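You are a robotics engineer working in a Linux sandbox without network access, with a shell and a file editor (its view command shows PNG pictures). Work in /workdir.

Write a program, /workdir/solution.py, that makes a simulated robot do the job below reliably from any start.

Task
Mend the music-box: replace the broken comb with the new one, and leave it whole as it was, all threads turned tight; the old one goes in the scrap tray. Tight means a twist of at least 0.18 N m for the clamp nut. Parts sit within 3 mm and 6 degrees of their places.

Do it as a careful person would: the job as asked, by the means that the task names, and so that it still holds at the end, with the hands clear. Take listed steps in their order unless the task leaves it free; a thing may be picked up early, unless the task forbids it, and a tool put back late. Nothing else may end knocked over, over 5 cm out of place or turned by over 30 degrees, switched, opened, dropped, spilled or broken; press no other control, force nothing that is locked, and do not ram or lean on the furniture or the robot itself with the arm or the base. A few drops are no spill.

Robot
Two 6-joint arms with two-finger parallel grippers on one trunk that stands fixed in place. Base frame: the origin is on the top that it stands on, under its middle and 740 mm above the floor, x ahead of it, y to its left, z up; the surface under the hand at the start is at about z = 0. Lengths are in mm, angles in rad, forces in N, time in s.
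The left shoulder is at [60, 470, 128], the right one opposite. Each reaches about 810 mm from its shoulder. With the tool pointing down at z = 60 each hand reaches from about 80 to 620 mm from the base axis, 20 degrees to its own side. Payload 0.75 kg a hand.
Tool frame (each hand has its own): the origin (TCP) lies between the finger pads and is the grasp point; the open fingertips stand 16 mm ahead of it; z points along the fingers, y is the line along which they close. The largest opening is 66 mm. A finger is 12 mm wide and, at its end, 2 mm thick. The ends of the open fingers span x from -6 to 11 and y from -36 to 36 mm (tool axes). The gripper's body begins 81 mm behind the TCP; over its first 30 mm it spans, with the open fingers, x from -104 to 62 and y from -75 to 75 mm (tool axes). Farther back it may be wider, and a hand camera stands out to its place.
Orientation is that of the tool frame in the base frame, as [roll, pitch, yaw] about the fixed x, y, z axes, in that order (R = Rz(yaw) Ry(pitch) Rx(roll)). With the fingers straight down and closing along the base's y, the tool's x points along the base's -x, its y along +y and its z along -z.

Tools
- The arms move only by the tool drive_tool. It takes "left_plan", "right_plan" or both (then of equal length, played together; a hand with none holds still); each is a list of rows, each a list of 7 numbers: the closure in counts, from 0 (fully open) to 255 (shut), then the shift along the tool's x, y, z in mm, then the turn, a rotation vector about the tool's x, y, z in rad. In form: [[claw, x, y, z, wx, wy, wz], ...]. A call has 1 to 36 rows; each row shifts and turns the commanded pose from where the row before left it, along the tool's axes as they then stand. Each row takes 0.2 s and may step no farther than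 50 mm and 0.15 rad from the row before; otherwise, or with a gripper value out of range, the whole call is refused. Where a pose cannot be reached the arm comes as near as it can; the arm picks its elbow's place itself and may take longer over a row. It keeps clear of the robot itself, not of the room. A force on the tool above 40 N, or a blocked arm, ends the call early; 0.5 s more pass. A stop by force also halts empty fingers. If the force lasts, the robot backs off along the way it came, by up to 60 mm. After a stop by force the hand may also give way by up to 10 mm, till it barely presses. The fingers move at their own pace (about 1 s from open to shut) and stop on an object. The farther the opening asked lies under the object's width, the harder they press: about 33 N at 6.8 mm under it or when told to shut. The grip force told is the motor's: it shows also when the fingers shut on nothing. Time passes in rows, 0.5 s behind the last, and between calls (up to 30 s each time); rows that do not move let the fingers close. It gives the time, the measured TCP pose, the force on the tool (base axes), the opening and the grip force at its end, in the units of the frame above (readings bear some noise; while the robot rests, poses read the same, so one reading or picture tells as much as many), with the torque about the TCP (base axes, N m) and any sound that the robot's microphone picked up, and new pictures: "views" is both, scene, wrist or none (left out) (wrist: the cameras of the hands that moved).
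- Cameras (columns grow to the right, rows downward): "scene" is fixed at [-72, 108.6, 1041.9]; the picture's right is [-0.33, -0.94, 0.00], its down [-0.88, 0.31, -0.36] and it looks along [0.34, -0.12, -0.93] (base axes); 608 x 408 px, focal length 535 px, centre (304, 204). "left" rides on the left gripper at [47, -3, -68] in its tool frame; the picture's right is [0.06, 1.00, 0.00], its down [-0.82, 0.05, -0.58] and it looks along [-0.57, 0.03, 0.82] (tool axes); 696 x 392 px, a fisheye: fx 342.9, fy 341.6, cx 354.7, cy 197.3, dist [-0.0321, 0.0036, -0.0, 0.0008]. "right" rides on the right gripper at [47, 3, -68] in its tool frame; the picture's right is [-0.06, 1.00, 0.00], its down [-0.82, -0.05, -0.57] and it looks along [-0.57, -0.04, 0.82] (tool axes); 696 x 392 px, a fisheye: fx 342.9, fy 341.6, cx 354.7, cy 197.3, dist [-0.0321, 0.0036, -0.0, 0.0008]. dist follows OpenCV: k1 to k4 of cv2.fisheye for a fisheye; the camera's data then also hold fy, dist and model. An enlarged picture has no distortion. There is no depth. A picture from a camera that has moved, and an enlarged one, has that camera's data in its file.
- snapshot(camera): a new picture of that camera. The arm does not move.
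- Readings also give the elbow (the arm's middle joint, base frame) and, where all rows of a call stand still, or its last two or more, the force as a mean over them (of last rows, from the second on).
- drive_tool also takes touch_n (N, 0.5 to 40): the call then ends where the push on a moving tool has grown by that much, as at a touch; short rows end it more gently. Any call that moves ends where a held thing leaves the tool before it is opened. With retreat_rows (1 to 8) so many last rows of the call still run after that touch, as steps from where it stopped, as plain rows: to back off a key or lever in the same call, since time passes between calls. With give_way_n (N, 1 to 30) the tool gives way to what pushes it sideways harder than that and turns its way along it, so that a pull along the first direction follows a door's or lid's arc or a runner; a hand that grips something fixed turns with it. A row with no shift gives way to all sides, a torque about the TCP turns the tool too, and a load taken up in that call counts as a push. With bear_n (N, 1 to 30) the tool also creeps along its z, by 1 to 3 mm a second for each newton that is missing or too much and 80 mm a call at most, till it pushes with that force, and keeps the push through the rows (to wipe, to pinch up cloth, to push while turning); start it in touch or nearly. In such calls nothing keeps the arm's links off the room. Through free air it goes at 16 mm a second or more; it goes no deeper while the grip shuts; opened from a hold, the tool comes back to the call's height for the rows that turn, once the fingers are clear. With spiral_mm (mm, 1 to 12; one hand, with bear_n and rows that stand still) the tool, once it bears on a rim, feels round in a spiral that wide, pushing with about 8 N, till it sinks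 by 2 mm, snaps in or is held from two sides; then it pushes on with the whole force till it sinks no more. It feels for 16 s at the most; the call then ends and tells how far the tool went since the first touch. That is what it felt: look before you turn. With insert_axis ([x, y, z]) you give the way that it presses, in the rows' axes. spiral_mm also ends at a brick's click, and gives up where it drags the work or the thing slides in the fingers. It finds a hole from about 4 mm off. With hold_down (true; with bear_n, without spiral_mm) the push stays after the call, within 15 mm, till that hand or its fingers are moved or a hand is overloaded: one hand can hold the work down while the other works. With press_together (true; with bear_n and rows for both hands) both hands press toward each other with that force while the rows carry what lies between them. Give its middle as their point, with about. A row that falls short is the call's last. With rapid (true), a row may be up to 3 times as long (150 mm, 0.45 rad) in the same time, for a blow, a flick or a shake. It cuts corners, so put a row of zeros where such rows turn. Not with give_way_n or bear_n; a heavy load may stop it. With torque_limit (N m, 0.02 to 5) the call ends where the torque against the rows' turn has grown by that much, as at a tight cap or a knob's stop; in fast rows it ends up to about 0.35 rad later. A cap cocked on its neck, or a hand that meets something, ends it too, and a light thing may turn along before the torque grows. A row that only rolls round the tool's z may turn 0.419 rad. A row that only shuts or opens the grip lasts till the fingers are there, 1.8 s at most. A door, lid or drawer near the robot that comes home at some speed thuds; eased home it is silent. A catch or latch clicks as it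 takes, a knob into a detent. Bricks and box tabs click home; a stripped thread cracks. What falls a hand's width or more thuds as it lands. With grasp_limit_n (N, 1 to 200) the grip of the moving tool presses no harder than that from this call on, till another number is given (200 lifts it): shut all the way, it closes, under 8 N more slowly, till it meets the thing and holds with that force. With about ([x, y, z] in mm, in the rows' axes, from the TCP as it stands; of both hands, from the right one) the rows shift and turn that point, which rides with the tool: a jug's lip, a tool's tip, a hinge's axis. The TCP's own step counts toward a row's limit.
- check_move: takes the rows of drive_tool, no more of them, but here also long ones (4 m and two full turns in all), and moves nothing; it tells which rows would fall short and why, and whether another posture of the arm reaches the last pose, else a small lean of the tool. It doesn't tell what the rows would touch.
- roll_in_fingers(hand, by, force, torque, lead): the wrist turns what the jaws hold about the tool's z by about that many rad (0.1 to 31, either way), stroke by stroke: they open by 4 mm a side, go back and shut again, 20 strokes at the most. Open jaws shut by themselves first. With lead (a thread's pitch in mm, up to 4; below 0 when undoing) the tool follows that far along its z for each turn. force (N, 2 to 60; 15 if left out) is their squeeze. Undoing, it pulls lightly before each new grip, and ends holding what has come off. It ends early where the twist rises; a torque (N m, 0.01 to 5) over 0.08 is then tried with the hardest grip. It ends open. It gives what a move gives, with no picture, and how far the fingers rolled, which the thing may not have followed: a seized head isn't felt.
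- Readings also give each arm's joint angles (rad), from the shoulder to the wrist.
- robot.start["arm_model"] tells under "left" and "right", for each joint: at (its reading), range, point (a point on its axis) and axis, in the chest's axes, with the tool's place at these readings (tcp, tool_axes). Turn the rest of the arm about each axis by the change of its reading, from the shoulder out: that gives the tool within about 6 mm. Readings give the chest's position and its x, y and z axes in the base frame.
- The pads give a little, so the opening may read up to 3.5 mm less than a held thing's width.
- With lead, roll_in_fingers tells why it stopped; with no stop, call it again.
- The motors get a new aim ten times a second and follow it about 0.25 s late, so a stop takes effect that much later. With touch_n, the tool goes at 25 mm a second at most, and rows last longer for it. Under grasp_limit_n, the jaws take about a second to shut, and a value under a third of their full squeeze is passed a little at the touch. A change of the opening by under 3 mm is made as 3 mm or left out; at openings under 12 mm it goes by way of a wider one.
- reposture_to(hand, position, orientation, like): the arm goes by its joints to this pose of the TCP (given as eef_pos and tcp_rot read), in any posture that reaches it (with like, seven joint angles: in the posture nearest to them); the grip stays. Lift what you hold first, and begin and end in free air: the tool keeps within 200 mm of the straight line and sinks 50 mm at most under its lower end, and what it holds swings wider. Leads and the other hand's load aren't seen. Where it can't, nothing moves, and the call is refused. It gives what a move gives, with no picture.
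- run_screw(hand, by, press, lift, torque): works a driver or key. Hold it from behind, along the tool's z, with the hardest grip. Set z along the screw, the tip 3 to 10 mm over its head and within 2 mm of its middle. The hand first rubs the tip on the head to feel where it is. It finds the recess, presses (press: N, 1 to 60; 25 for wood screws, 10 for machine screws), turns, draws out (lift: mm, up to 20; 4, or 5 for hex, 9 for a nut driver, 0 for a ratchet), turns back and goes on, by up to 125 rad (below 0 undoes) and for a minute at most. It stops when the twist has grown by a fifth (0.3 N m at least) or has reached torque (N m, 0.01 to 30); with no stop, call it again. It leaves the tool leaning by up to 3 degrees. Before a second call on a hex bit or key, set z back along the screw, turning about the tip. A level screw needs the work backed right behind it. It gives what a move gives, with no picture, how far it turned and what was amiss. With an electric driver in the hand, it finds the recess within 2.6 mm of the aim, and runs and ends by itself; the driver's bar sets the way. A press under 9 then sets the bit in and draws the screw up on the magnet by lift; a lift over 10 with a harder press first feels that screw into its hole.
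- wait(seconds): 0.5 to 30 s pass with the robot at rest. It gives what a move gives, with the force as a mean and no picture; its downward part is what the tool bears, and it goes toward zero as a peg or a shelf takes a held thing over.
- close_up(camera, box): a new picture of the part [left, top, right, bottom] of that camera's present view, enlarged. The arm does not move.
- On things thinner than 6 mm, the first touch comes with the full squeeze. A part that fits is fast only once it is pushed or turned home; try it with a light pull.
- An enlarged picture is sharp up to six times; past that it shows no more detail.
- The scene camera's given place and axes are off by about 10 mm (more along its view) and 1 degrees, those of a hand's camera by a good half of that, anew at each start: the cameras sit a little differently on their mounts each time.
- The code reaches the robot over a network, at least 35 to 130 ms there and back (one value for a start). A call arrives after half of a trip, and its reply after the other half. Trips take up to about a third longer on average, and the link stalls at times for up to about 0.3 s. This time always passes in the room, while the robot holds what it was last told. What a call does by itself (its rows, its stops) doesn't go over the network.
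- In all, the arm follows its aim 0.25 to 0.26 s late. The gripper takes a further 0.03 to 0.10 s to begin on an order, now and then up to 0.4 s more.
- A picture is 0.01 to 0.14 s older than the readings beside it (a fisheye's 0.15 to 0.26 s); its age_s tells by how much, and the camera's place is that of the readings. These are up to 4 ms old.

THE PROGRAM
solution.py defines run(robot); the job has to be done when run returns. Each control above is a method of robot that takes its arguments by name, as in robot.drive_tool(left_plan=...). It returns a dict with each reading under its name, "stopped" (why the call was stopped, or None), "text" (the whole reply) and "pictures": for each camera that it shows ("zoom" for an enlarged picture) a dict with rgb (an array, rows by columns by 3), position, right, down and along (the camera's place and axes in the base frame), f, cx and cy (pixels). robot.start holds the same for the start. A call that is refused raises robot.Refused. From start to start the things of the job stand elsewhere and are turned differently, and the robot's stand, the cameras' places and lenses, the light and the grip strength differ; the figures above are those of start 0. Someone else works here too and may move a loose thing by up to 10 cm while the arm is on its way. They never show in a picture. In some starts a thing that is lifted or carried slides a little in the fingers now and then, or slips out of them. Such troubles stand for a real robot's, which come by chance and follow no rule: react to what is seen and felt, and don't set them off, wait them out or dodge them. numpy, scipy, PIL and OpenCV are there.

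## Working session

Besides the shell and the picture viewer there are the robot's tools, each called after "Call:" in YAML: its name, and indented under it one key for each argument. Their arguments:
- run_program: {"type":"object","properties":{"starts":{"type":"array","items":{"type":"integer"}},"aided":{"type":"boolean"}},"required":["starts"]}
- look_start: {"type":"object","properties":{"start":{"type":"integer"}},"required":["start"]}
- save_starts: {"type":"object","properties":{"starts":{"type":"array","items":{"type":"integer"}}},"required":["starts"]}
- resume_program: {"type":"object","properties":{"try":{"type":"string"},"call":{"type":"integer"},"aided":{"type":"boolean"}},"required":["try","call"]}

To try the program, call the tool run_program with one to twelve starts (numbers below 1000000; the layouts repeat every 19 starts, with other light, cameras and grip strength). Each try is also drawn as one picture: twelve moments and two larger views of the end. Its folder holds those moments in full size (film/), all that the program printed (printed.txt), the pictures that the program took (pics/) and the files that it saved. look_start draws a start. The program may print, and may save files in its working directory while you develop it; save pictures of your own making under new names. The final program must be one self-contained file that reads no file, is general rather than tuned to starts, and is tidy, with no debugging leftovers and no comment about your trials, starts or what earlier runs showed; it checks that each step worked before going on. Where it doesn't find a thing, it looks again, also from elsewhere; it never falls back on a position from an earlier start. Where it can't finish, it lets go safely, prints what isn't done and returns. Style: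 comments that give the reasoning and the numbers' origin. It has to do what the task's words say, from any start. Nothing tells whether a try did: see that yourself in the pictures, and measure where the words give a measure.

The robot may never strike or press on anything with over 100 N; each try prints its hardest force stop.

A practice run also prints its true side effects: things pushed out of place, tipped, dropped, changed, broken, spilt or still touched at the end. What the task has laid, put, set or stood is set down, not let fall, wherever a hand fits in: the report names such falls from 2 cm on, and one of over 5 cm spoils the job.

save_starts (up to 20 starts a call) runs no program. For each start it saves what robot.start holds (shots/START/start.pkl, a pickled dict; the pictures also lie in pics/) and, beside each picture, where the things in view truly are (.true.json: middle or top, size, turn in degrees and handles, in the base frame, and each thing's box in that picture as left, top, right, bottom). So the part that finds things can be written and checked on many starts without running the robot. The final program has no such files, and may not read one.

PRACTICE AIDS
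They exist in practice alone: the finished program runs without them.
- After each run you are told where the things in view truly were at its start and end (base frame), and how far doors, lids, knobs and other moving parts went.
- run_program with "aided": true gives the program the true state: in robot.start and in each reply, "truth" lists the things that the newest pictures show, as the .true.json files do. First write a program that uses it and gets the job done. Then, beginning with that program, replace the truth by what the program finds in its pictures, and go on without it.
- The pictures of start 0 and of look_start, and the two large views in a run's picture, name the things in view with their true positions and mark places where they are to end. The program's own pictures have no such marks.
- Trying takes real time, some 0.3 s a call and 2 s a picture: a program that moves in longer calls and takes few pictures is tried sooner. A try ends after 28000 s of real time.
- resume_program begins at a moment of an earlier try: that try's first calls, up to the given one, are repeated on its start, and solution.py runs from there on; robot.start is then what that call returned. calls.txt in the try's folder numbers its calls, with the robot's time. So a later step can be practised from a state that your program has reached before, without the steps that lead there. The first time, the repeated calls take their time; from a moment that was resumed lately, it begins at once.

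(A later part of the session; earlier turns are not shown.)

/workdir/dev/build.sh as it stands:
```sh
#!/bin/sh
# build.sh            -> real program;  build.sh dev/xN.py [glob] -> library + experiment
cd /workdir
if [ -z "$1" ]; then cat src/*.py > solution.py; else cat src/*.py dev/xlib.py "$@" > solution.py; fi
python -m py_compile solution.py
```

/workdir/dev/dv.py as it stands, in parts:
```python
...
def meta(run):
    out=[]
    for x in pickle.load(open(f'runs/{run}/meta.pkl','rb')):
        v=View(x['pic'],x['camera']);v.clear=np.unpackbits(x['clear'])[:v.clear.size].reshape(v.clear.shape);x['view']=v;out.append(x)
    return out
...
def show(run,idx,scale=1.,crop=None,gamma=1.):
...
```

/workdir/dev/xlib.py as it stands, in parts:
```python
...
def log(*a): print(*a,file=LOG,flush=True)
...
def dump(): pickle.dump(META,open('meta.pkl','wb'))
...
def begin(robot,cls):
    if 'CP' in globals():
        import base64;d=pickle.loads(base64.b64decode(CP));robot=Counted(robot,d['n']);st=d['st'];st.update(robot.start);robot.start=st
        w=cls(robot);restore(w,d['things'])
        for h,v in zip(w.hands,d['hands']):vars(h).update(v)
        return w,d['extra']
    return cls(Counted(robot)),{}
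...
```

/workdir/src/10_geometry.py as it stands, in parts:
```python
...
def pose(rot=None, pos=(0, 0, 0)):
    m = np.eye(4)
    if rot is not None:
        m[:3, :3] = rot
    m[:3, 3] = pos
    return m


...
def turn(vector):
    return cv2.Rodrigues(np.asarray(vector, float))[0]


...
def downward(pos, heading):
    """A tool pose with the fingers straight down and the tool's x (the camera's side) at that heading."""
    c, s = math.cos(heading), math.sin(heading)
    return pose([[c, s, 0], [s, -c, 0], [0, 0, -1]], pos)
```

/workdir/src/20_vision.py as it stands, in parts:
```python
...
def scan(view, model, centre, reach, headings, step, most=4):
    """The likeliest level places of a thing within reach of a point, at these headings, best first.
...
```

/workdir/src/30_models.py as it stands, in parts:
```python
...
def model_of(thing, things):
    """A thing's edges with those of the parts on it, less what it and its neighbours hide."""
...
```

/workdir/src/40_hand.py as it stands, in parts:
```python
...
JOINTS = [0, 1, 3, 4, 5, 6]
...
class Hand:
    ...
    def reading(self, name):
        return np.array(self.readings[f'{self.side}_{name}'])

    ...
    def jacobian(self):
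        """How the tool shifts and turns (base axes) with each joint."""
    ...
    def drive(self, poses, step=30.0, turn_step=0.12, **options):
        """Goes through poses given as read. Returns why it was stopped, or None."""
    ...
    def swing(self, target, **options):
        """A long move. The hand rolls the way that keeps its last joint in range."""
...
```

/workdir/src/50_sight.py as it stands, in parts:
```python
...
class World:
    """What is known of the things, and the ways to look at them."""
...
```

View /tmp/m0.png

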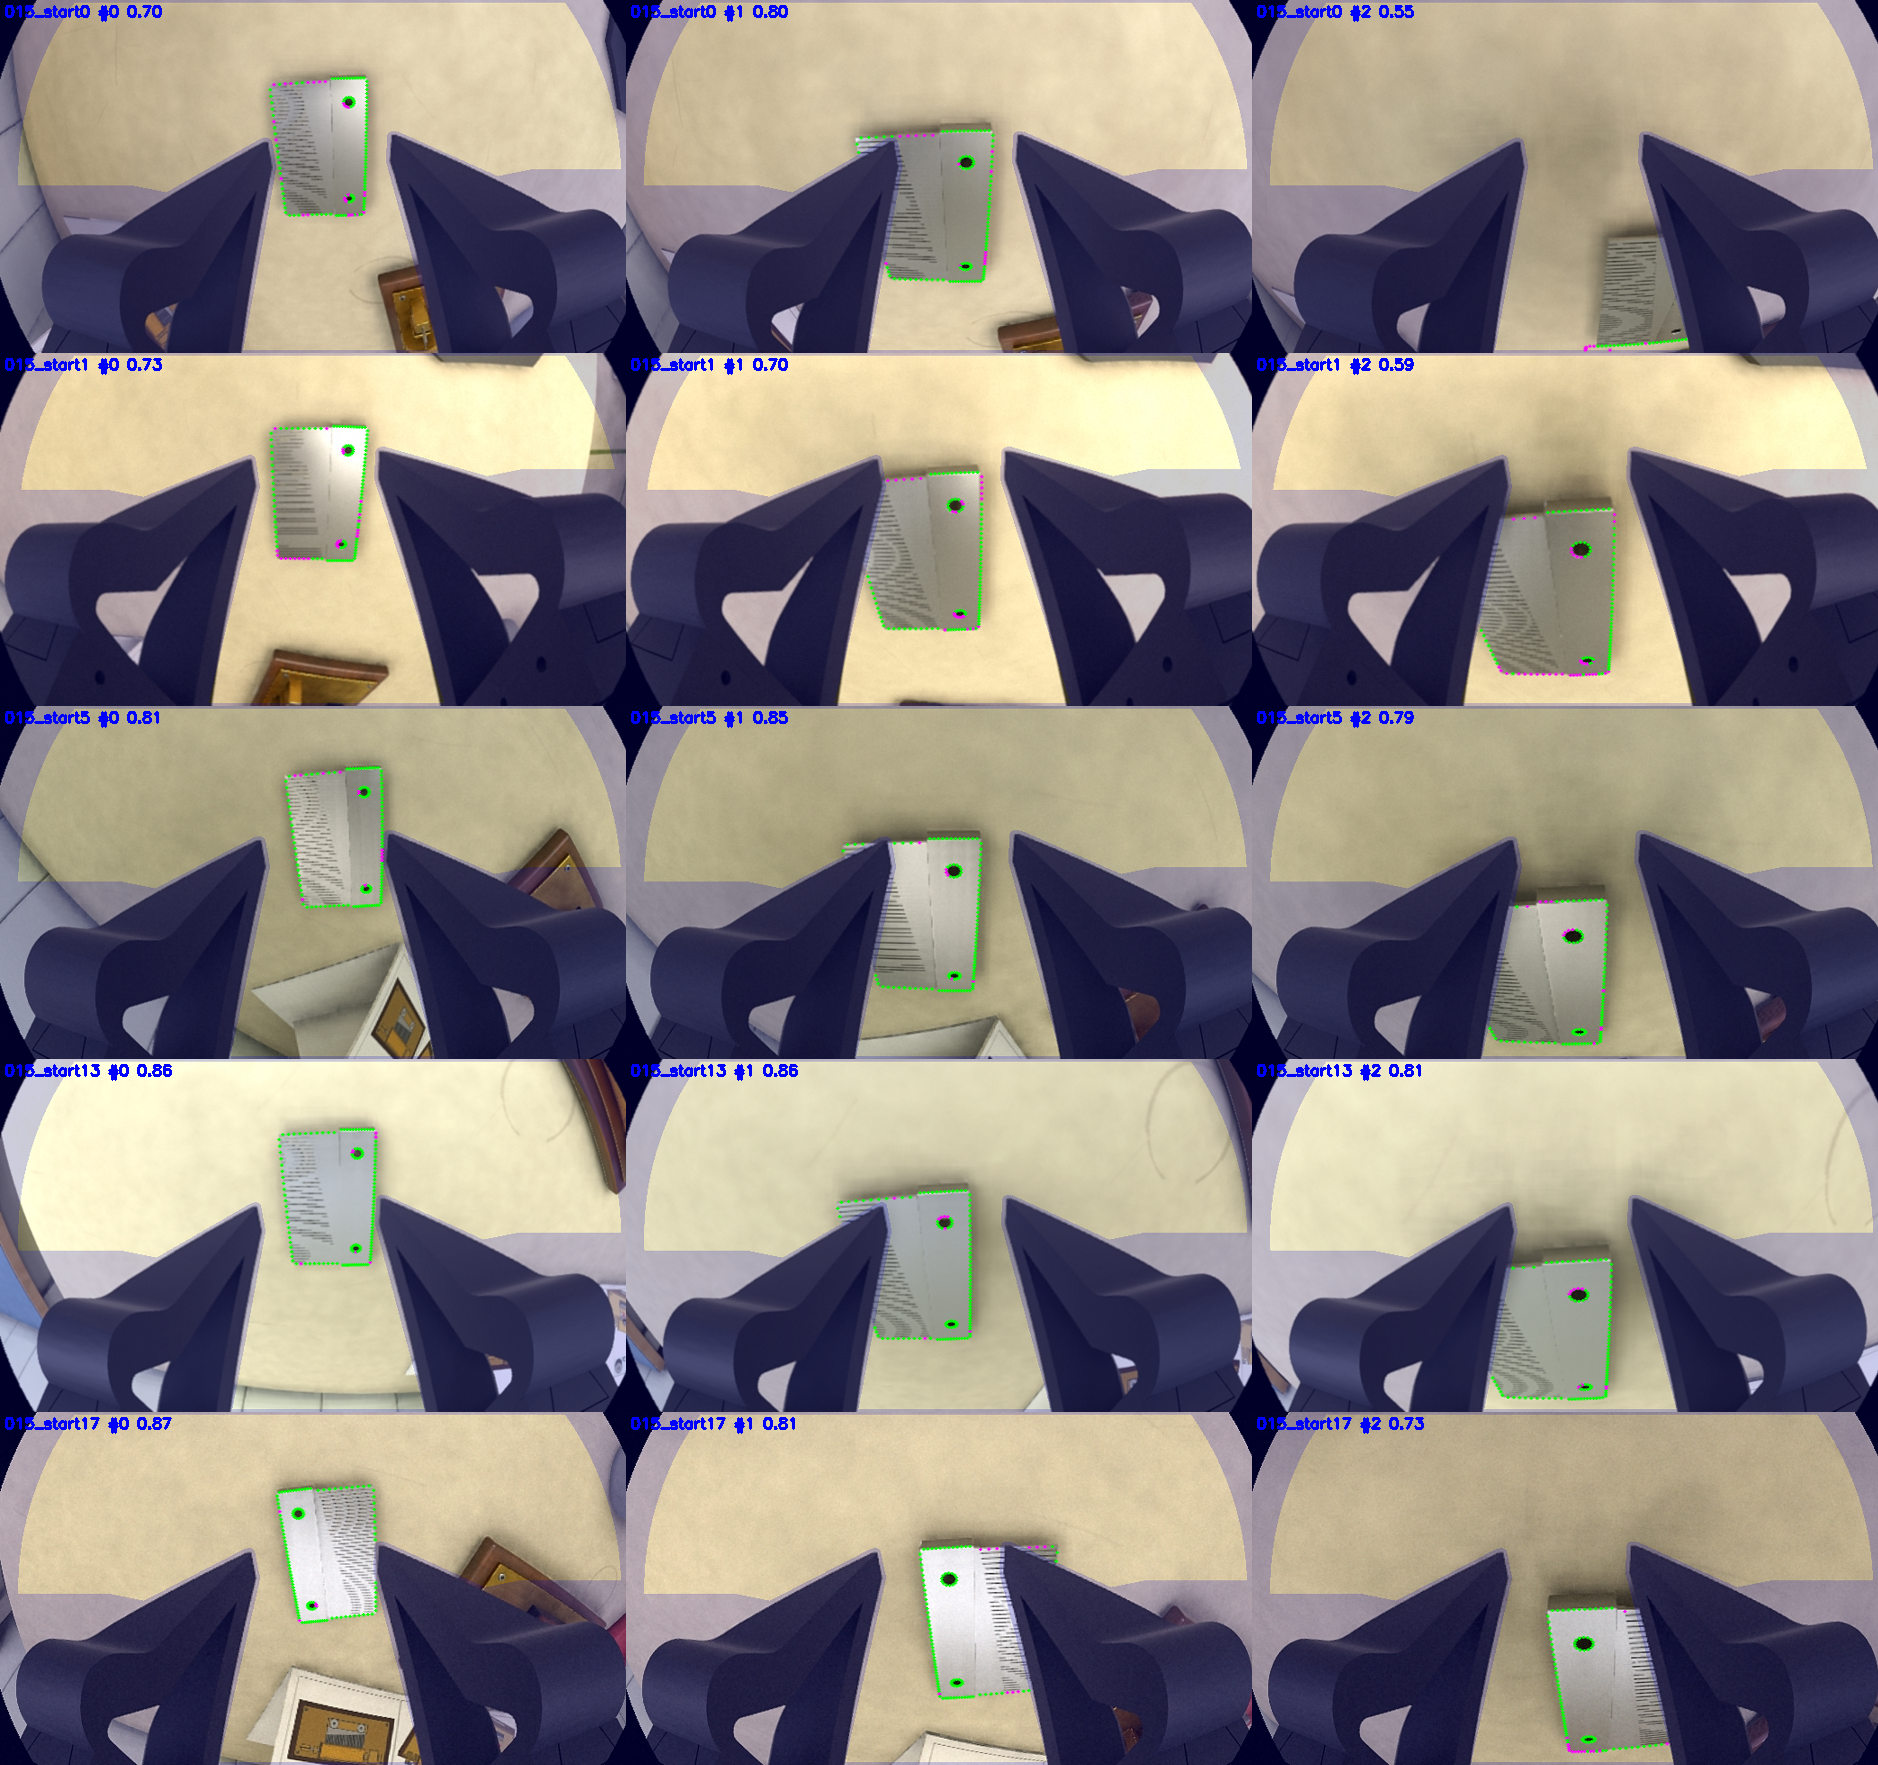

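```bash
cd /workdir && for s in 8 13; do echo == $s; grep -v truth runs/015_start$s/log.txt | tail -n +5 | head -36 | cut -c1-200; done; cat dev/e5.py dev/e6.py; for r in 004_start17 005_start3 006_start17 007_start5; do echo == $r; cut -c1-170 runs/$r/printed.txt | head -30; done
```

```text
== 8
low t=27.6 tool=[ 227.   -350.3    15.76] F=[-0.2  0.4  4.7] T=[-0.15  0.29  0.03] gap=40.6 gf=0.0 stop=None
  #3 see right new comb True 0.81 n=104 d=[-1.    0.48  0.2  -0.02  0.26  0.16] tcp=[ 75.13 -19.43  15.96] sp=[0.35 0.14 0.47 0.23 0.15 0.08]
slide t=29.3 tool=[ 225.9  -349.     16.06] F=[ 5.7 -5.7  3.5] T=[-0.1   0.1  -0.16] gap=40.3 gf=0.0 stop=None
  #4 see right new comb True 0.79 n=102 d=[ 0.37  0.07 -0.37 -0.03 -0.05 -0.05] tcp=[ 73.81 -19.26  15.69] sp=[0.3  0.12 0.41 0.22 0.14 0.08]
slide t=30.6 tool=[ 224.4  -347.4    15.49] F=[ 7.2 -1.9  3.7] T=[-0.06  0.13 -0.15] gap=40.3 gf=0.1 stop=None
  #5 see right new comb True 0.78 n=100 d=[-0.47  0.43  0.14  0.07 -0.04  0.16] tcp=[ 71.15 -18.82  15.62] sp=[0.29 0.14 0.4  0.22 0.14 0.08]
slide t=31.8 tool=[ 222.2  -344.8    15.52] F=[ 8.2 -1.7  4.1] T=[-0.13  0.19 -0.1 ] gap=40.3 gf=0.0 stop=None
  #6 see right new comb True 0.76 n=98 d=[ 0.21  0.61  0.12 -0.04  0.06  0.3 ] tcp=[ 67.96 -18.02  15.65] sp=[0.26 0.13 0.37 0.21 0.13 0.09]
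slide t=33.0 tool=[ 220.1  -343.3    15.55] F=[8.8 0.3 3.4] T=[-0.14  0.16 -0.18] gap=40.6 gf=0.0 stop=None
  #7 see right new comb True 0.76 n=96 d=[-0.1  -0.66 -0.13  0.06  0.11 -0.53] tcp=[ 65.33 -19.19  15.42] sp=[0.29 0.11 0.43 0.23 0.15 0.08]
slide t=34.1 tool=[ 219.4  -342.6    15.52] F=[ 7.5 -1.9  4.4] T=[-0.14  0.16 -0.11] gap=40.3 gf=0.1 stop=None
  #8 see right new comb True 0.75 n=95 d=[-0.33 -0.   -0.06  0.06 -0.03  0.07] tcp=[ 64.01 -19.21  15.45] sp=[0.26 0.1  0.39 0.22 0.14 0.07]
slide t=35.3 tool=[ 217.6  -340.6    15.65] F=[ 8.3 -2.5  4.2] T=[-0.2   0.21 -0.14] gap=40.6 gf=0.1 stop=None
  #9 see right new comb True 0.77 n=98 d=[ 0.78  0.08 -0.63 -0.02  0.11 -0.23] tcp=[ 62.1  -19.06  15.02] sp=[0.28 0.1  0.44 0.22 0.16 0.07]
slide t=36.5 tool=[ 215.6  -338.6    14.82] F=[ 7.8 -2.5  4.4] T=[-0.17  0.24 -0.11] gap=40.6 gf=0.0 stop=None
  #10 see right new comb True 0.73 n=93 d=[ 2.15 -0.1  -0.28  0.14  0.2  -0.89] tcp=[ 61.42 -19.22  14.54] sp=[0.3  0.1  0.46 0.22 0.17 0.08]
slide t=37.7 tool=[ 213.4  -336.8    14.74] F=[9.7 1.2 3.4] T=[-0.23  0.2  -0.09] gap=40.6 gf=0.1 stop=None
  #11 see right new comb True 0.69 n=89 d=[ 2.31  0.22 -0.54  0.07  0.1  -0.53] tcp=[ 60.9 -19.3  14.2] sp=[0.33 0.1  0.5  0.23 0.19 0.08]
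  #12 held new comb 0.81 n=94 [-64.84  17.   -17.56   0.01   0.09   4.14] gap 25.1
  #13 held new comb 0.79 n=92 [-65.72  16.92 -18.43   0.02   0.23   4.2 ] gap 25.1
  #14 held new comb 0.81 n=92 [-64.45  16.8  -19.31   0.08  -1.83   4.19] gap 25.1
  #15 held new comb 0.79 n=90 [-64.21  16.77 -19.65   0.05  -2.32   4.2 ] gap 25.1
  #16 held new comb 0.79 n=90 [-64.    16.75 -19.87   0.08  -2.75   4.22] gap 25.1
  #17 held new comb 0.83 n=94 [-63.61  16.78 -19.77   0.15  -3.11   4.19] gap 25.1
  #18 held new comb 0.82 n=93 [-63.49  16.78 -19.99   0.15  -3.46   4.19] gap 25.1
  #19 held new comb 0.82 n=93 [-63.5   16.75 -20.36   0.19  -3.71   4.23] gap 25.1
   [58 drive_tool] stopped in row 1 (right hand): the held thing left the tool; the commanded pose is now the measured one
  #20 held new comb 0.00 n=0 [-63.5   16.75 -20.36   0.19  -3.71   4.23] gap 0.0
  #21 held new comb 0.01 n=1 [-63.5   16.75 -20.36   0.19  -3.71   4.23] gap 0.0
  #22 held new comb 0.00 n=0 [-63.5   16.75 -20.36   0.19  -3.71   4.23] gap 0.0
  #23 held new comb 0.01 n=1 [-63.5   16.75 -20.36   0.19  -3.71   4.23] gap 0.0
== 13
low t=24.0 tool=[ 359.8  -256.8    16.65] F=[ 0.  -0.5  8.1] T=[-0.37  0.31  0.06] gap=40.4 gf=0.2 stop=None
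  #3 see right new comb True 0.77 n=77 d=[-0.43 -0.04 -0.03  0.08 -0.17 -0.08] tcp=[ 76.55 -20.8   16.63] sp=[0.5  0.15 0.62 0.32 0.23 0.1 ]
slide t=25.7 tool=[ 359.9  -256.6    16.53] F=[-12.3  -7.5   8.7] T=[-0.1  -0.26 -0.05] gap=40.7 gf=0.9 stop=None
  #4 see right new comb True 0.77 n=77 d=[0.01 0.08 0.02 0.03 0.03 0.08] tcp=[ 76.45 -20.91  16.54] sp=[0.41 0.14 0.5  0.3  0.21 0.1 ]
slide t=26.8 tool=[ 360.1  -256.4    16.44] F=[-15.   -9.5  11.2] T=[-0.25 -0.23 -0.11] gap=40.9 gf=1.7 stop=None
  #5 see right new comb True 0.75 n=75 d=[-0.15 -0.02 -0.15  0.03 -0.02 -0.09] tcp=[ 76.08 -21.12  16.29] sp=[0.39 0.12 0.48 0.3  0.2  0.09]
slide t=28.1 tool=[ 360.3  -256.4    16.19] F=[-17.9  -9.3  14.6] T=[-0.33 -0.17 -0.15] gap=41.0 gf=2.6 stop=None
  #6 see right new comb True 0.75 n=74 d=[-0.   -0.13  0.08  0.1   0.05  0.03] tcp=[ 75.87 -21.23  16.28] sp=[0.39 0.13 0.5  0.29 0.2  0.09]
slide t=29.1 tool=[ 360.5  -256.1    16.28] F=[-19.9 -11.3  15.7] T=[-0.34 -0.16 -0.23] gap=41.0 gf=2.6 stop=None
  #7 see right new comb True 0.78 n=76 d=[ 0.03  0.16 -0.06 -0.02 -0.04  0.02] tcp=[ 75.68 -21.35  16.22] sp=[0.39 0.12 0.49 0.3  0.2  0.09]
slide t=30.3 tool=[ 361.8  -254.4    16.12] F=[-23.  -11.9  17.1] T=[-0.16 -0.02 -0.24] gap=41.0 gf=1.8 stop=None
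  #8 see right new comb True 0.74 n=70 d=[ 0.2   0.41  0.02  0.08 -0.02  0.05] tcp=[ 74.43 -22.51  16.14] sp=[0.41 0.12 0.53 0.33 0.21 0.1 ]
slide t=31.4 tool=[ 363.   -253.8    16.24] F=[-22.9 -11.5  17.7] T=[-0.18  0.02 -0.31] gap=41.0 gf=1.8 stop=None
  #9 see right new comb True 0.74 n=72 d=[ 0.02 -0.47 -0.   -0.06 -0.04 -0.18] tcp=[ 73.2  -23.47  16.23] sp=[0.39 0.11 0.51 0.31 0.2  0.09]
slide t=32.5 tool=[ 365.   -252.3    16.23] F=[-23.   -9.7  18.1] T=[-0.42 -0.06 -0.37] gap=41.0 gf=2.3 stop=None
  #10 see right new comb True 0.71 n=68 d=[ 0.13  0.06  0.11 -0.07 -0.04  0.  ] tcp=[ 71.19 -24.7   16.35] sp=[0.4  0.1  0.53 0.32 0.21 0.09]
slide t=33.7 tool=[ 367.3  -251.     16.25] F=[-21.6  -9.6  17.4] T=[-0.42  0.03 -0.28] gap=41.0 gf=2.2 stop=None
  #11 see right new comb True 0.75 n=71 d=[ 0.29  0.1  -0.08 -0.13  0.05  0.01] tcp=[ 69.06 -25.67  16.16] sp=[0.41 0.1  0.57 0.34 0.22 0.09]
  #12 held new comb 0.51 n=21 [-62.82  22.59 -13.92   0.25  -0.38   0.81] gap 0.0
  #13 held new comb 0.24 n=13 [-62.82  22.59 -13.92   0.25  -0.38   0.81] gap 0.0
  #14 held new comb 0.11 n=9 [-62.82  22.59 -13.92   0.25  -0.38   0.81] gap 0.0
  #15 held new comb 0.02 n=3 [-62.82  22.59 -13.92   0.25  -0.38   0.81] gap 0.0
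  #16 held new comb 0.01 n=2 [-62.82  22.59 -13.92   0.25  -0.38   0.81] gap 0.0
  #17 held new comb 0.01 n=2 [-62.82  22.59 -13.92   0.25  -0.38   0.81] gap 0.0
  #18 held new comb 0.02 n=3 [-62.82  22.59 -13.92   0.25  -0.38   0.81] gap 0.0
  #19 held new comb 0.02 n=3 [-62.82  22.59 -13.92   0.25  -0.38   0.81] gap 0.0
  #20 held new comb 0.02 n=3 [-62.82  22.59 -13.92   0.25  -0.38   0.81] gap 0.0
  #21 held new comb 0.01 n=2 [-62.82  22.59 -13.92   0.25  -0.38   0.81] gap 0.0
  #22 held new comb 0.02 n=3 [-62.82  22.59 -13.92   0.25  -0.38   0.81] gap 0.0
  #23 held new comb 0.08 n=7 [-62.82  22.59 -13.92   0.25  -0.38   0.81] gap 0.0
def run(robot):
    st=dict(robot.start); T=things(st); sc=st['pictures']['scene']
    A=Arm(robot,'right',st)
    quiet=lambda *a: None
    loud=A.show
    def weigh():
        A.show=quiet; f=[]
        for i in range(3):
            for s in (1,-1):
                A.rel([0,0,12*s],3); f.append(A.g('force')+A.g('wrist_torque'))
        A.show=loud
        return np.mean(f,0)
    for phi in (0,20,35,48):
        print('=====',phi)
        phi=math.radians(phi)
        c=things(robot.snapshot(camera='scene'))['new comb'][0]; yaw=math.radians(c['yaw']); c0=np.array(c['centre']); c0[2]=0
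        ex=np.array([math.cos(yaw),math.sin(yaw),0]); ey=np.array([-ex[1],ex[0],0]); ez=np.array([0,0,1.])
        R=pitched(-ex,phi,False)
        A.claw=100
        tip=c0+72*ex-21*ey
        A.show=quiet
        A.go(tip+ez*100-16*R[:,2],R,1)
        A.go(tip+ez*15-16*R[:,2],R,2)
        A.rel([0,0,-25],5,touch_n=6)
        A.show=loud
        A.rel([0,0,2],1)
        A.rel(-ex*22,4)
        A.grip(255,views='wrist')
        A.rel([0,0,40],6,views='wrist')
        r=zoom(robot,sc,c0,65); print(things(r).get('new comb'))
        if phi>0.8:
            A.rel([0,0,110],16,views='wrist')
            r=zoom(robot,sc,c0,65); print(things(r).get('new comb'))
            print('with',weigh())
            A.grip(0)
            print('without',weigh())
            break
        A.rel([0,0,-50],8,touch_n=8)
        A.grip(90)
        A.rel([0,0,60],4)
import pickle
def run(robot):
    st=dict(robot.start); log=[]
    A=Arm(robot,'right',st); K=Kin(st,'right')
    A.show=lambda *a: None
    S={'p':A.p,'R':A.R}
    def path(poses,**k):
        rows=[]
        for p,R in poses:
            rows.append([0,*map(float,S['R'].T@(p-S['p'])),*map(float,Rot.from_matrix(S['R'].T@R).as_rotvec())]); S['p'],S['R']=p,R
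        return A.drive(rows,**k)
    def line(p,R,n):
        rv=Rot.from_matrix(S['R'].T@R).as_rotvec()
        return [(S['p']+(p-S['p'])*(i+1)/n,S['R']@Rot.from_rotvec(rv*(i+1)/n).as_matrix()) for i in range(n)]
    def dith(p,R,amps):
        Jm=K.fk(np.array(A.g('joint angles'))[J])[2]; out=[]
        for a in amps:
            v=Jm@(a*1e-3*np.array([.8,1,-1,1,1,1])); out.append((p+v[:3],Rot.from_rotvec(v[3:]).as_matrix()@R))
        return out+[(p,R)]
    p0=np.array([230,-100,150.]);R0=down(math.pi)
    path(line(p0,R0,20))
    rng=np.random.default_rng(0)
    alt=lambda a,b,n,rep=1:[x*(-1)**i for i,x in enumerate(np.linspace(a,b,n)) for _ in range(rep)]
    for name,amps in (('none',[]),('a12',alt(16,4,12)),('b8x2',alt(14,4,8,2)),('c24',alt(16,4,24)),('d6',alt(16,6,6)),('e12big',alt(25,6,12))):
        E=[]
        for i in range(10):
            p=p0+rng.normal(0,6,3)
            path(line(p,R0,1)+dith(p,R0,amps))
            E.append(np.r_[A.p-p,Rot.from_matrix(A.R@R0.T).as_rotvec()*57.3])
        E=np.array(E); print(name,'mean',E.mean(0),'sd',E.std(0),'t',st['time']); print(E[:,:3].T)
== 004_start17
go[ 246. -274.  125.] t=2.0 p=[ 245.9 -272.8  124.3] rot=[-179.92   -0.11 -150.18] F=[5.4, 6.5, 1.1] T=[-0.24, 0.11, 0.0] gap=0.0 gf=25.5 stop=None
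      err [-0.1  1.2 -0.7] [-0.14  0.05 -0.17]
go[ 256.5  -292.19   45.  ] t=3.3 p=[ 256.7 -289.5   48.9] rot=[ 179.81    0.92 -150.01] F=[1.1, 1.0, 5.4] T=[-0.23, 0.16, 0.03] gap=0.0 gf=25.7 stop=None
      err [0.2  2.69 3.9 ] [ 0.64 -0.69  0.  ]
go[ 256.5  -292.19   45.  ] t=4.1 p=[ 257.1 -293.2   44.9] rot=[ 179.64    0.11 -149.61] F=[-1.4, -1.1, 1.6] T=[0.15, -0.26, 0.01] gap=0.0 gf=25.8 stop=None
      err [ 0.6  -1.01 -0.1 ] [0.38 0.09 0.4 ]
rel[ 0.01 -0.02  3.  ] t=4.9 p=[ 257.2 -293.2   41.8] rot=[ 179.75   -0.17 -149.61] F=[-1.2, -0.6, 4.6] T=[-0.26, 0.16, 0.02] gap=0.0 gf=25.6 stop=None
rel[-0.01 -0.01  3.  ] t=5.8 p=[ 258.1 -292.5   39.5] rot=[ 179.64    0.   -149.61] F=[1.4, 0.3, 4.9] T=[-0.29, 0.19, 0.03] gap=0.0 gf=26.0 stop=None
rel[ 0.   -0.02  3.  ] t=6.6 p=[ 258.5 -292.2   36.5] rot=[ 179.64    0.   -149.61] F=[1.0, 1.0, 4.2] T=[-0.23, 0.16, 0.05] gap=0.0 gf=25.7 stop=None
rel[ 0.   -0.02  3.  ] t=7.4 p=[ 258.8 -292.5   33.7] rot=[ 179.64    0.   -149.5 ] F=[0.2, 1.6, 5.0] T=[-0.23, 0.15, 0.04] gap=0.0 gf=25.8 stop=None
rel[ 0.   -0.02  3.  ] t=8.2 p=[ 259.4 -292.6   29.7] rot=[ 179.64    0.   -149.5 ] F=[0.9, 0.6, 4.6] T=[-0.27, 0.2, 0.02] gap=0.0 gf=25.4 stop=None
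rel[ 0.   -0.02  3.  ] t=9.1 p=[ 258.8 -293.3   27.2] rot=[ 179.64    0.   -149.5 ] F=[1.4, 0.4, 4.4] T=[-0.26, 0.18, 0.07] gap=0.0 gf=26.2 stop=None
rel[ 0.   -0.02  3.  ] t=9.9 p=[ 258.6 -293.1   25.5] rot=[ 179.64    0.11 -149.5 ] F=[1.0, 0.7, 13.7] T=[-0.24, 0.22, 0.05] gap=0.0 gf=25.7 stop=None
rel[0. 0. 0.] t=10.7 p=[ 258.6 -293.1   25.5] rot=[ 179.64    0.11 -149.5 ] F=[1.2, 2.4, 14.3] T=[-0.24, 0.27, 0.02] gap=0.0 gf=25.5 stop=None
0 -21 [{'name': 'new comb', 'centre': [246.0, -274.0, 5.0], 'size': [120.0, 68.0, 10.0], 'yaw': 30.0, 'tilt': 0, 'foot_top_z': [0.0, 10.0]}]
rel[ -0.08   0.26 -40.  ] t=11.8 p=[ 255.1 -296.1   55.7] rot=[ 179.81   -1.2  -149.5 ] F=[0.8, 0.7, -6.5] T=[0.18, -0.15, 0.03] gap=0.0 gf=25.4 stop=None
go[ 221.  -230.7   45. ] t=13.0 p=[ 222.2 -232.6   50.2] rot=[-179.69    0.29 -150.41] F=[-4.4, -5.7, 1.2] T=[-0.23, 0.21, -0.05] gap=0.0 gf=25.9 stop=None
      err [ 1.2 -1.9  5.2] [-0.14 -0.41 -0.4 ]
go[ 221.  -230.7   45. ] t=13.8 p=[ 222.5 -229.9   46.6] rot=[-179.98    0.29 -150.13] F=[-4.0, -5.9, 0.9] T=[-0.27, 0.1, 0.06] gap=0.0 gf=26.1 stop=None
      err [1.5 0.8 1.6] [ 0.11 -0.27 -0.12]
rel[0.01 0.   3.  ] t=14.6 p=[ 223.7 -227.4   44.8] rot=[ 179.81    0.69 -150.13] F=[0.6, -0.7, 3.6] T=[-0.25, 0.11, 0.05] gap=0.0 gf=25.6 stop=None
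rel[ 0.04 -0.01  3.  ] t=15.4 p=[ 223.8 -226.5   43.1] rot=[ 179.69    0.92 -150.01] F=[1.6, 0.4, 4.8] T=[-0.28, 0.12, 0.1] gap=0.0 gf=25.9 stop=None
rel[ 0.05 -0.02  3.  ] t=16.2 p=[ 223.9 -226.2   40.4] rot=[ 179.69    0.92 -150.01] F=[0.6, 0.1, 4.6] T=[-0.25, 0.08, 0.03] gap=0.0 gf=26.1 stop=None
rel[ 0.05 -0.02  3.  ] t=17.0 p=[ 224.1 -225.8   36. ] rot=[ 179.69    0.92 -150.01] F=[0.8, 0.5, 4.9] T=[-0.29, 0.09, 0.04] gap=0.0 gf=25.4 stop=None
rel[ 0.05 -0.02  3.  ] t=17.8 p=[ 224.2 -225.8   33.3] rot=[ 179.69    0.92 -150.01] F=[1.1, 0.7, 4.9] T=[-0.24, 0.08, 0.04] gap=0.0 gf=25.6 stop=None
rel[ 0.05 -0.02  3.  ] t=18.6 p=[ 224.5 -225.5   30.8] rot=[ 179.69    0.92 -150.01] F=[1.0, 0.2, 4.9] T=[-0.27, 0.1, 0.06] gap=0.0 gf=25.6 stop=None
rel[ 0.05 -0.02  3.  ] t=19.5 p=[ 224.4 -225.1   28. ] rot=[ 179.69    0.92 -150.01] F=[0.6, 0.5, 5.9] T=[-0.28, 0.1, 0.09] gap=0.0 gf=26.1 stop=None
rel[ 0.05 -0.02  3.  ] t=20.3 p=[ 224.9 -225.2   24.1] rot=[ 179.69    0.8  -150.01] F=[1.1, 0.8, 3.8] T=[-0.22, 0.13, 0.07] gap=0.0 gf=25.8 stop=None
rel[ 0.04 -0.02  3.  ] t=21.1 p=[ 224.6 -225.    21.8] rot=[ 179.69    0.92 -150.01] F=[0.2, 1.4, 4.8] T=[-0.25, 0.11, 0.06] gap=0.0 gf=25.9 stop=None
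rel[ 0.05 -0.02  3.  ] t=21.9 p=[ 224.4 -224.9   18.7] rot=[ 179.69    0.92 -150.01] F=[1.1, 1.1, 4.8] T=[-0.24, 0.12, 0.04] gap=0.0 gf=26.0 stop=None
== 005_start3
== 006_start17
go[ 318.85 -256.19  116.  ] t=1.9 p=[ 318.3 -255.3  113.2] rot=[ 179.92   -0.29 -150.18] F=[7.9, 6.9, 0.0] T=[-0.25, 0.09, 0.02] gap=42.9 gf=0.1 stop=None
      err [-0.55  0.89 -2.8 ] [-0.06  0.29 -0.17]
go[ 318.85 -256.19   31.  ] t=3.1 p=[ 320.1 -255.    38.4] rot=[ 179.58    0.92 -149.9 ] F=[1.9, 0.5, 4.9] T=[-0.19, 0.14, 0.03] gap=42.9 gf=0.0 stop=None
      err [1.25 1.19 7.4 ] [ 0.84 -0.58  0.12]
go[ 318.85 -256.19   31.  ] t=4.0 p=[ 319.2 -256.    29.9] rot=[ 179.92   -0.11 -150.01] F=[0.5, -0.7, 3.9] T=[-0.11, 0.28, -0.06] gap=42.9 gf=0.0 stop=None
      err [ 0.35  0.19 -1.1 ] [ 0.02  0.14 -0.  ]
rel[-0.04 -0.03 20.  ] t=5.7 p=[ 320.  -255.4   16.4] rot=[-179.92    0.23 -149.72] F=[-0.1, 0.2, -2.1] T=[0.16, -0.28, 0.04] gap=42.9 gf=0.1 stop=stopped in row 4 (right
     ["stopped in row 4 (right hand): the force on the tool changed by as much as was asked; the commanded pose now lies on the row's line, as far along as the tool got"]
rel[-0.02 -0.01 -4.  ] t=6.5 p=[ 318.  -257.3   16.4] rot=[-179.69   -0.63 -149.72] F=[2.7, 2.0, -6.2] T=[0.12, -0.23, 0.06] gap=42.9 gf=0.0 stop=None
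rel[0. 0. 0.] t=7.3 p=[ 318.  -257.4   16.5] rot=[-179.69   -0.69 -149.72] F=[2.3, 2.2, -6.6] T=[0.13, -0.26, 0.1] gap=42.9 gf=0.0 stop=None
rel[16.    0.08  0.19] t=8.7 p=[ 307.6 -264.3   18.4] rot=[-179.86   -0.69 -150.13] F=[9.2, 6.7, -3.2] T=[-0.04, -0.05, -0.01] gap=42.9 gf=0.0 stop=None
[{'name': 'new comb', 'centre': [238.0, -279.0, 5.0], 'size': [120.0, 68.0, 10.0], 'yaw': 31.0, 'tilt': 0, 'foot_top_z': [0.0, 10.0]}]
grip255 t=10.0 p=[ 305.9 -263.2   18.6] rot=[-179.81   -0.69 -149.9 ] F=[5.7, 5.6, 0.6] T=[0.13, -0.34, 0.0] gap=25.7 gf=33.3 stop=None
[{'name': 'new comb', 'centre': [236.0, -279.0, 5.0], 'size': [120.0, 68.0, 10.0], 'yaw': 32.0, 'tilt': 0, 'foot_top_z': [0.0, 10.0]}]
rel[  0.36  -0.11 -30.  ] t=11.6 p=[ 301.9 -267.5   43.9] rot=[-179.58   -1.72 -149.78] F=[1.5, 0.0, -8.9] T=[0.19, -0.32, 0.12] gap=25.7 gf=33.2 stop=None
[{'name': 'new comb', 'centre': [232.0, -280.0, 18.0], 'size': [120.0, 68.0, 10.0], 'yaw': 30.0, 'tilt': 13, 'foot_top_z': [0.0, 36.0]}]
rel[-0.9   0.23 29.99] t=13.5 p=[ 306.  -262.7   23.5] rot=[-179.92   -0.11 -150.01] F=[0.9, -0.2, 4.4] T=[-0.32, 0.23, 0.06] gap=25.7 gf=33.3 stop=None
grip90 t=14.5 p=[ 305.7 -263.1   22.9] rot=[-179.92   -0.11 -150.01] F=[1.6, 1.4, 3.0] T=[-0.23, 0.16, 0.05] gap=42.6 gf=0.0 stop=None
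rel[  0.12  -0.1  -60.  ] t=15.9 p=[ 302.9 -266.    75.3] rot=[-179.69   -1.38 -150.01] F=[0.6, -0.1, -6.3] T=[0.11, -0.26, 0.0] gap=42.6 gf=0.1 stop=None
go[ 312.39 -254.8   113.86] t=17.6 p=[ 313.8 -255.5  119.9] rot=[ 179.98  -28.48 -148.81] F=[-7.7, -7.0, -1.3] T=[0.07, -0.2, 0.03] gap=42.6 gf=0.1 stop=None
      err [ 1.41 -0.7   6.04] [ 0.81 -1.29  0.19]
go[ 312.39 -254.8    28.86] t=19.0 p=[ 313.  -252.2   70.8] rot=[ 179.69  -29.39 -148.01] F=[1.0, 0.6, -6.2] T=[0.26, -0.19, -0.05] gap=42.6 gf=0.0 stop=stopped in row 4 
     ['stops so far: 1, the hardest at 40 N', 'stopped in row 4 (right hand): the force on the tool passed its limit at 40 N (the readings are from after the stop); the c
      err [ 0.61  2.6  41.94] [ 0.55 -0.37  0.85]
go[ 312.39 -254.8    28.86] t=20.0 p=[ 314.5 -249.1   42.7] rot=[ 179.69  -28.13 -148.12] F=[-1.4, 1.4, 7.3] T=[0.02, -0.52, 0.16] gap=42.6 gf=0.1 stop=None
     ['stops so far: 1, the hardest at 40 N']
      err [ 2.11  5.7  13.84] [ 1.21 -1.45  0.73]
rel[-9.43 -0.1  17.64] t=21.4 p=[ 313.3 -249.7   28.9] rot=[ 179.75  -28.59 -148.12] F=[1.0, 0.6, -4.8] T=[0.12, -0.29, 0.03] gap=42.6 gf=0.0 stop=stopped in row 4 (right
     ['stops so far: 1, the hardest at 40 N', "stopped in row 4 (right hand): the force on the tool changed by as much as was asked; the commanded pose now lies on the ro
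rel[ 1.91  0.02 -3.51] t=22.2 p=[ 311.9 -250.3   31.1] rot=[ 179.69  -28.99 -148.12] F=[2.5, 1.4, -6.1] T=[0.15, -0.3, 0.01] gap=42.6 gf=0.0 stop=None
== 007_start5
===== 0
rel[-0.   -0.01 -2.  ] t=6.8 p=[ 355.2 -343.1   16.8] rot=[-179.98   -0.17 -123.71] F=[5.3, 2.9, -2.6] T=[0.01, -0.27, 0.04] gap=40.0 gf=0.1 stop=None
rel[-22.    -0.11  -0.07] t=8.1 p=[ 364.8 -329.7   18.5] rot=[-180.04   -0.29 -124.23] F=[-9.0, -5.5, 0.0] T=[0.07, -0.23, 0.02] gap=40.0 gf=0.4 stop=None
grip255 t=9.3 p=[ 364.4 -327.3   17.8] rot=[-179.92   -0.69 -124.4 ] F=[-9.1, -5.4, -0.4] T=[0.27, -0.2, -0.05] gap=25.1 gf=32.6 stop=None
rel[  0.48  -0.06 -40.  ] t=11.0 p=[ 361.9 -329.5   48.7] rot=[ 179.41   -2.01 -124.  ] F=[0.3, 0.1, -10.4] T=[-0.05, -0.16, 0.03] gap=25.1 gf=33.5 stop=None
[{'name': 'new comb', 'centre': [414.0, -291.0, 34.0], 'size': [120.0, 68.0, 10.0], 'yaw': -121.0, 'tilt': 2, 'foot_top_z': [27.0, 41.0]}]
rel[-1.75 -0.53 49.97] t=13.8 p=[ 368.8 -325.1   17.9] rot=[-179.69   -0.29 -123.88] F=[-1.6, -0.5, -2.8] T=[0.16, -0.34, 0.03] gap=25.1 gf=33.1 stop=stopped in row 8 (ri
     ["stopped in row 8 (right hand): the force on the tool changed by as much as was asked; the commanded pose now lies on the row's line, as far along as the tool got"]
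grip90 t=14.8 p=[ 368.  -325.7   17.9] rot=[-179.86   -0.52 -123.94] F=[-0.7, -0.2, -1.9] T=[0.01, -0.3, 0.05] gap=43.0 gf=0.1 stop=None
rel[  0.54  -0.16 -60.  ] t=16.1 p=[ 364.6 -327.5   70.4] rot=[ 179.52   -1.6  -123.83] F=[-0.9, 0.3, -7.0] T=[-0.03, -0.22, 0.03] gap=43.0 gf=0.0 stop=None
===== 20
rel[-0.69 -0.01 -1.88] t=21.8 p=[ 363.2 -343.2   20.7] rot=[-179.81   19.88 -120.27] F=[-2.4, 0.1, -3.9] T=[0.03, -0.28, -0.12] gap=40.2 gf=0.1 stop=None
rel[-20.69   0.13   7.48] t=23.1 p=[ 372.8 -327.2   21.8] rot=[-179.81   19.77 -120.79] F=[-8.4, -3.3, -0.2] T=[0.06, -0.22, -0.16] gap=40.0 gf=0.1 stop=None
grip255 t=24.1 p=[ 373.1 -326.    21.9] rot=[ 180.04   19.88 -120.73] F=[-8.5, -2.1, 0.2] T=[-0.13, -0.29, -0.08] gap=25.5 gf=32.7 stop=None
rel[-13.6   -0.02 -37.62] t=25.9 p=[ 370.9 -326.    54. ] rot=[ 179.01   19.02 -120.67] F=[-0.1, -0.2, -9.9] T=[0.07, -0.22, -0.11] gap=25.5 gf=32.8 stop=None
[{'name': 'new comb', 'centre': [419.0, -283.0, 21.0], 'size': [120.0, 68.0, 10.0], 'yaw': -121.0, 'tilt': 15, 'foot_top_z': [0.0, 42.0]}]
rel[16.3  -0.83 47.26] t=28.7 p=[ 378.5 -323.3   21.9] rot=[-179.92   20.4  -120.39] F=[0.4, 1.6, -2.2] T=[0.1, -0.39, -0.13] gap=25.5 gf=32.9 stop=stopped in row 8 (righ
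     ["stopped in row 8 (right hand): the force on the tool changed by as much as was asked; the commanded pose now lies on the row's line, as far along as the tool got"]
grip90 t=29.7 p=[ 378.2 -323.5   21.4] rot=[-179.69   20.11 -120.5 ] F=[6.4, 1.9, -2.3] T=[0.05, -0.06, -0.07] gap=42.6 gf=0.0 stop=None
rel[-20.63  -0.32 -56.34] t=31.0 p=[ 373.3 -325.3   73.8] rot=[ 179.52   19.2  -120.73] F=[0.2, -0.7, -7.9] T=[0.13, -0.2, -0.09] gap=42.6 gf=0.0 stop=None
===== 35
rel[-1.14  0.03 -1.64] t=36.3 p=[ 365.3 -335.8   21.7] rot=[ 178.78   34.61 -120.79] F=[1.1, 0.2, -3.6] T=[0.26, 0.03, 0.14] gap=39.6 gf=0.6 stop=None
rel[-18.11   0.03  12.5 ] t=37.6 p=[ 375.6 -320.7   23.2] rot=[ 178.72   34.49 -121.65] F=[-8.2, -3.6, 1.9] T=[0.19, 0.17, 0.08] gap=39.6 gf=0.1 stop=None
grip255 t=38.8 p=[ 376.1 -320.5   23.4] rot=[ 179.01   34.09 -121.19] F=[-8.3, -2.3, 1.0] T=[-0.09, -0.12, -0.18] gap=0.0 gf=25.6 stop=None
rel[-22.42   0.58 -33.12] t=40.5 p=[ 374.5 -320.    55.8] rot=[ 178.03   33.52 -121.59] F=[-1.2, 0.4, -8.3] T=[-0.02, -0.17, -0.18] gap=0.0 gf=25.8 stop=None
[{'name': 'new comb', 'centre': [432.0, -268.0, 5.0], 'size': [120.0, 68.0, 10.0], 'yaw': -119.0, 'tilt': 0, 'foot_top_z': [0.0, 10.0]}]
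rel[27.61 -1.44 41.66] t=43.1 p=[ 380.5 -318.1   26.4] rot=[ 179.12   34.61 -120.62] F=[5.5, 0.1, -3.4] T=[0.1, 0.02, -0.01] gap=0.0 gf=25.6 stop=stopped in row 8 (right 
     ["stopped in row 8 (right hand): the force on the tool changed by as much as was asked; the commanded pose now lies on the row's line, as far along as the tool got"]
grip90 t=44.5 p=[ 379.5 -318.2   26.1] rot=[ 178.89   34.32 -121.02] F=[9.1, 1.6, -3.2] T=[-0.07, -0.02, 0.13] gap=42.8 gf=0.0 stop=None
rel[-33.83   0.97 -49.54] t=45.9 p=[ 374.8 -319.1   79.8] rot=[ 178.2    33.81 -121.3 ] F=[-0.1, 0.9, -7.5] T=[-0.04, -0.21, -0.19] gap=42.8 gf=0.0 stop=None
```

```bash
cd /workdir
cat > dev/x7.py <<'E'
def run(robot):
    w,X=begin(robot,World);L,R=w.hands;out=[]
    for a in w.hands: a.swing(downward([360,470*a.sign,250],math.pi))
    rng=np.random.default_rng(1)
    for h,p in((R,[260,-80,130]),(R,[250,-300,100]),(L,[260,120,130])):
        h.swing(downward([330,-470,250],math.pi)) if h is L and 0 else None
        if h is L: R.swing(downward([360,-470,250],math.pi))
        h.swing(downward(p,math.pi+.8*-h.sign));rec=[]
        def note(dq): rec.append((dq,h.read,np.r_[h.reading('force'),h.reading('wrist_torque')],h.jacobian(),h.reading('joint angles')[JOINTS]))
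        note(np.zeros(6));sgn=np.array([1,1,-1,1,1,1])
        seq=[4]*8+[-4]*16+[4]*12+[-2]*14+[2]*14
        for s in seq:
            dq=sgn*s*1e-3;v=h.jacobian()@dq;e=h.read;h.drive([pose(turn(v[3:])@e[:3,:3],e[:3,3]+v[:3])]);note(dq)
        out.append(rec)
    pickle.dump(out,open('hyst.pkl','wb'))
E
dev/build.sh dev/x7.py
```

```text
(no output)
```

Call:
run_program:
  starts: [13,8]

```text
start 13: the program ran to its end; ended at 164 s after 198 calls; force stops 0; side effects: none; picture: runs/016_start13/film.png
truly, at the start (base frame, mm): musical box middle [230.0, -31.0, 40.0], turned -130.0 degrees; new comb middle [440.0, -271.0, 5.0], turned -174.0 degrees; clamp bar middle [203.0, -8.0, 56.0], turned -130.0 degrees; clamp nut middle [230.0, 24.0, 67.0], turned -130.0 degrees; clamp nut middle [175.0, -40.0, 67.0], turned -130.0 degrees; broken comb middle [219.0, -22.0, 47.0], turned -130.0 degrees; scrap tray inside top [263.0, 297.0, 4.0], turned -121.0 degrees; scrap tray middle [263.0, 297.0, 13.0], turned -121.0 degrees; leaflet middle [618.0, 72.0, 133.0], turned -93.0 degrees
truly, at the end (base frame, mm): musical box middle [230.0, -31.0, 40.0], turned -130.0 degrees; new comb middle [440.0, -271.0, 5.0], turned -174.0 degrees; clamp bar middle [203.0, -8.0, 56.0], turned -130.0 degrees; clamp nut middle [230.0, 24.0, 67.0], turned -130.0 degrees; clamp nut middle [175.0, -40.0, 67.0], turned -130.0 degrees; broken comb middle [219.0, -22.0, 47.0], turned -130.0 degrees; scrap tray inside top [263.0, 297.0, 4.0], turned -121.0 degrees; scrap tray middle [263.0, 297.0, 13.0], turned -121.0 degrees; leaflet middle [618.0, 72.0, 133.0], turned -93.0 degrees

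start 8: the program ran to its end; ended at 175 s after 198 calls; force stops 0; side effects: none; picture: runs/016_start8/film.png
truly, at the start (base frame, mm): musical box middle [263.0, -7.0, 40.0], turned -95.0 degrees; new comb middle [190.0, -283.0, 5.0], turned -45.0 degrees; clamp bar middle [227.0, -4.0, 56.0], turned -95.0 degrees; clamp nut middle [231.0, 38.0, 67.0], turned -95.0 degrees; clamp nut middle [224.0, -46.0, 67.0], turned -95.0 degrees; broken comb middle [249.0, -5.0, 47.0], turned -95.0 degrees; scrap tray inside top [319.0, 322.0, 4.0], turned -65.0 degrees; leaflet middle [547.0, -37.0, 133.0], turned -90.0 degrees; scrap tray middle [319.0, 322.0, 13.0], turned -65.0 degrees
truly, at the end (base frame, mm): musical box middle [263.0, -7.0, 40.0], turned -95.0 degrees; new comb middle [190.0, -283.0, 5.0], turned -45.0 degrees; clamp bar middle [227.0, -4.0, 56.0], turned -95.0 degrees; clamp nut middle [231.0, 38.0, 67.0], turned -95.0 degrees; clamp nut middle [224.0, -46.0, 67.0], turned -95.0 degrees; broken comb middle [249.0, -5.0, 47.0], turned -95.0 degrees; scrap tray inside top [319.0, 322.0, 4.0], turned -65.0 degrees; scrap tray middle [319.0, 322.0, 13.0], turned -65.0 degrees; leaflet middle [547.0, -37.0, 133.0], turned -90.0 degrees
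```

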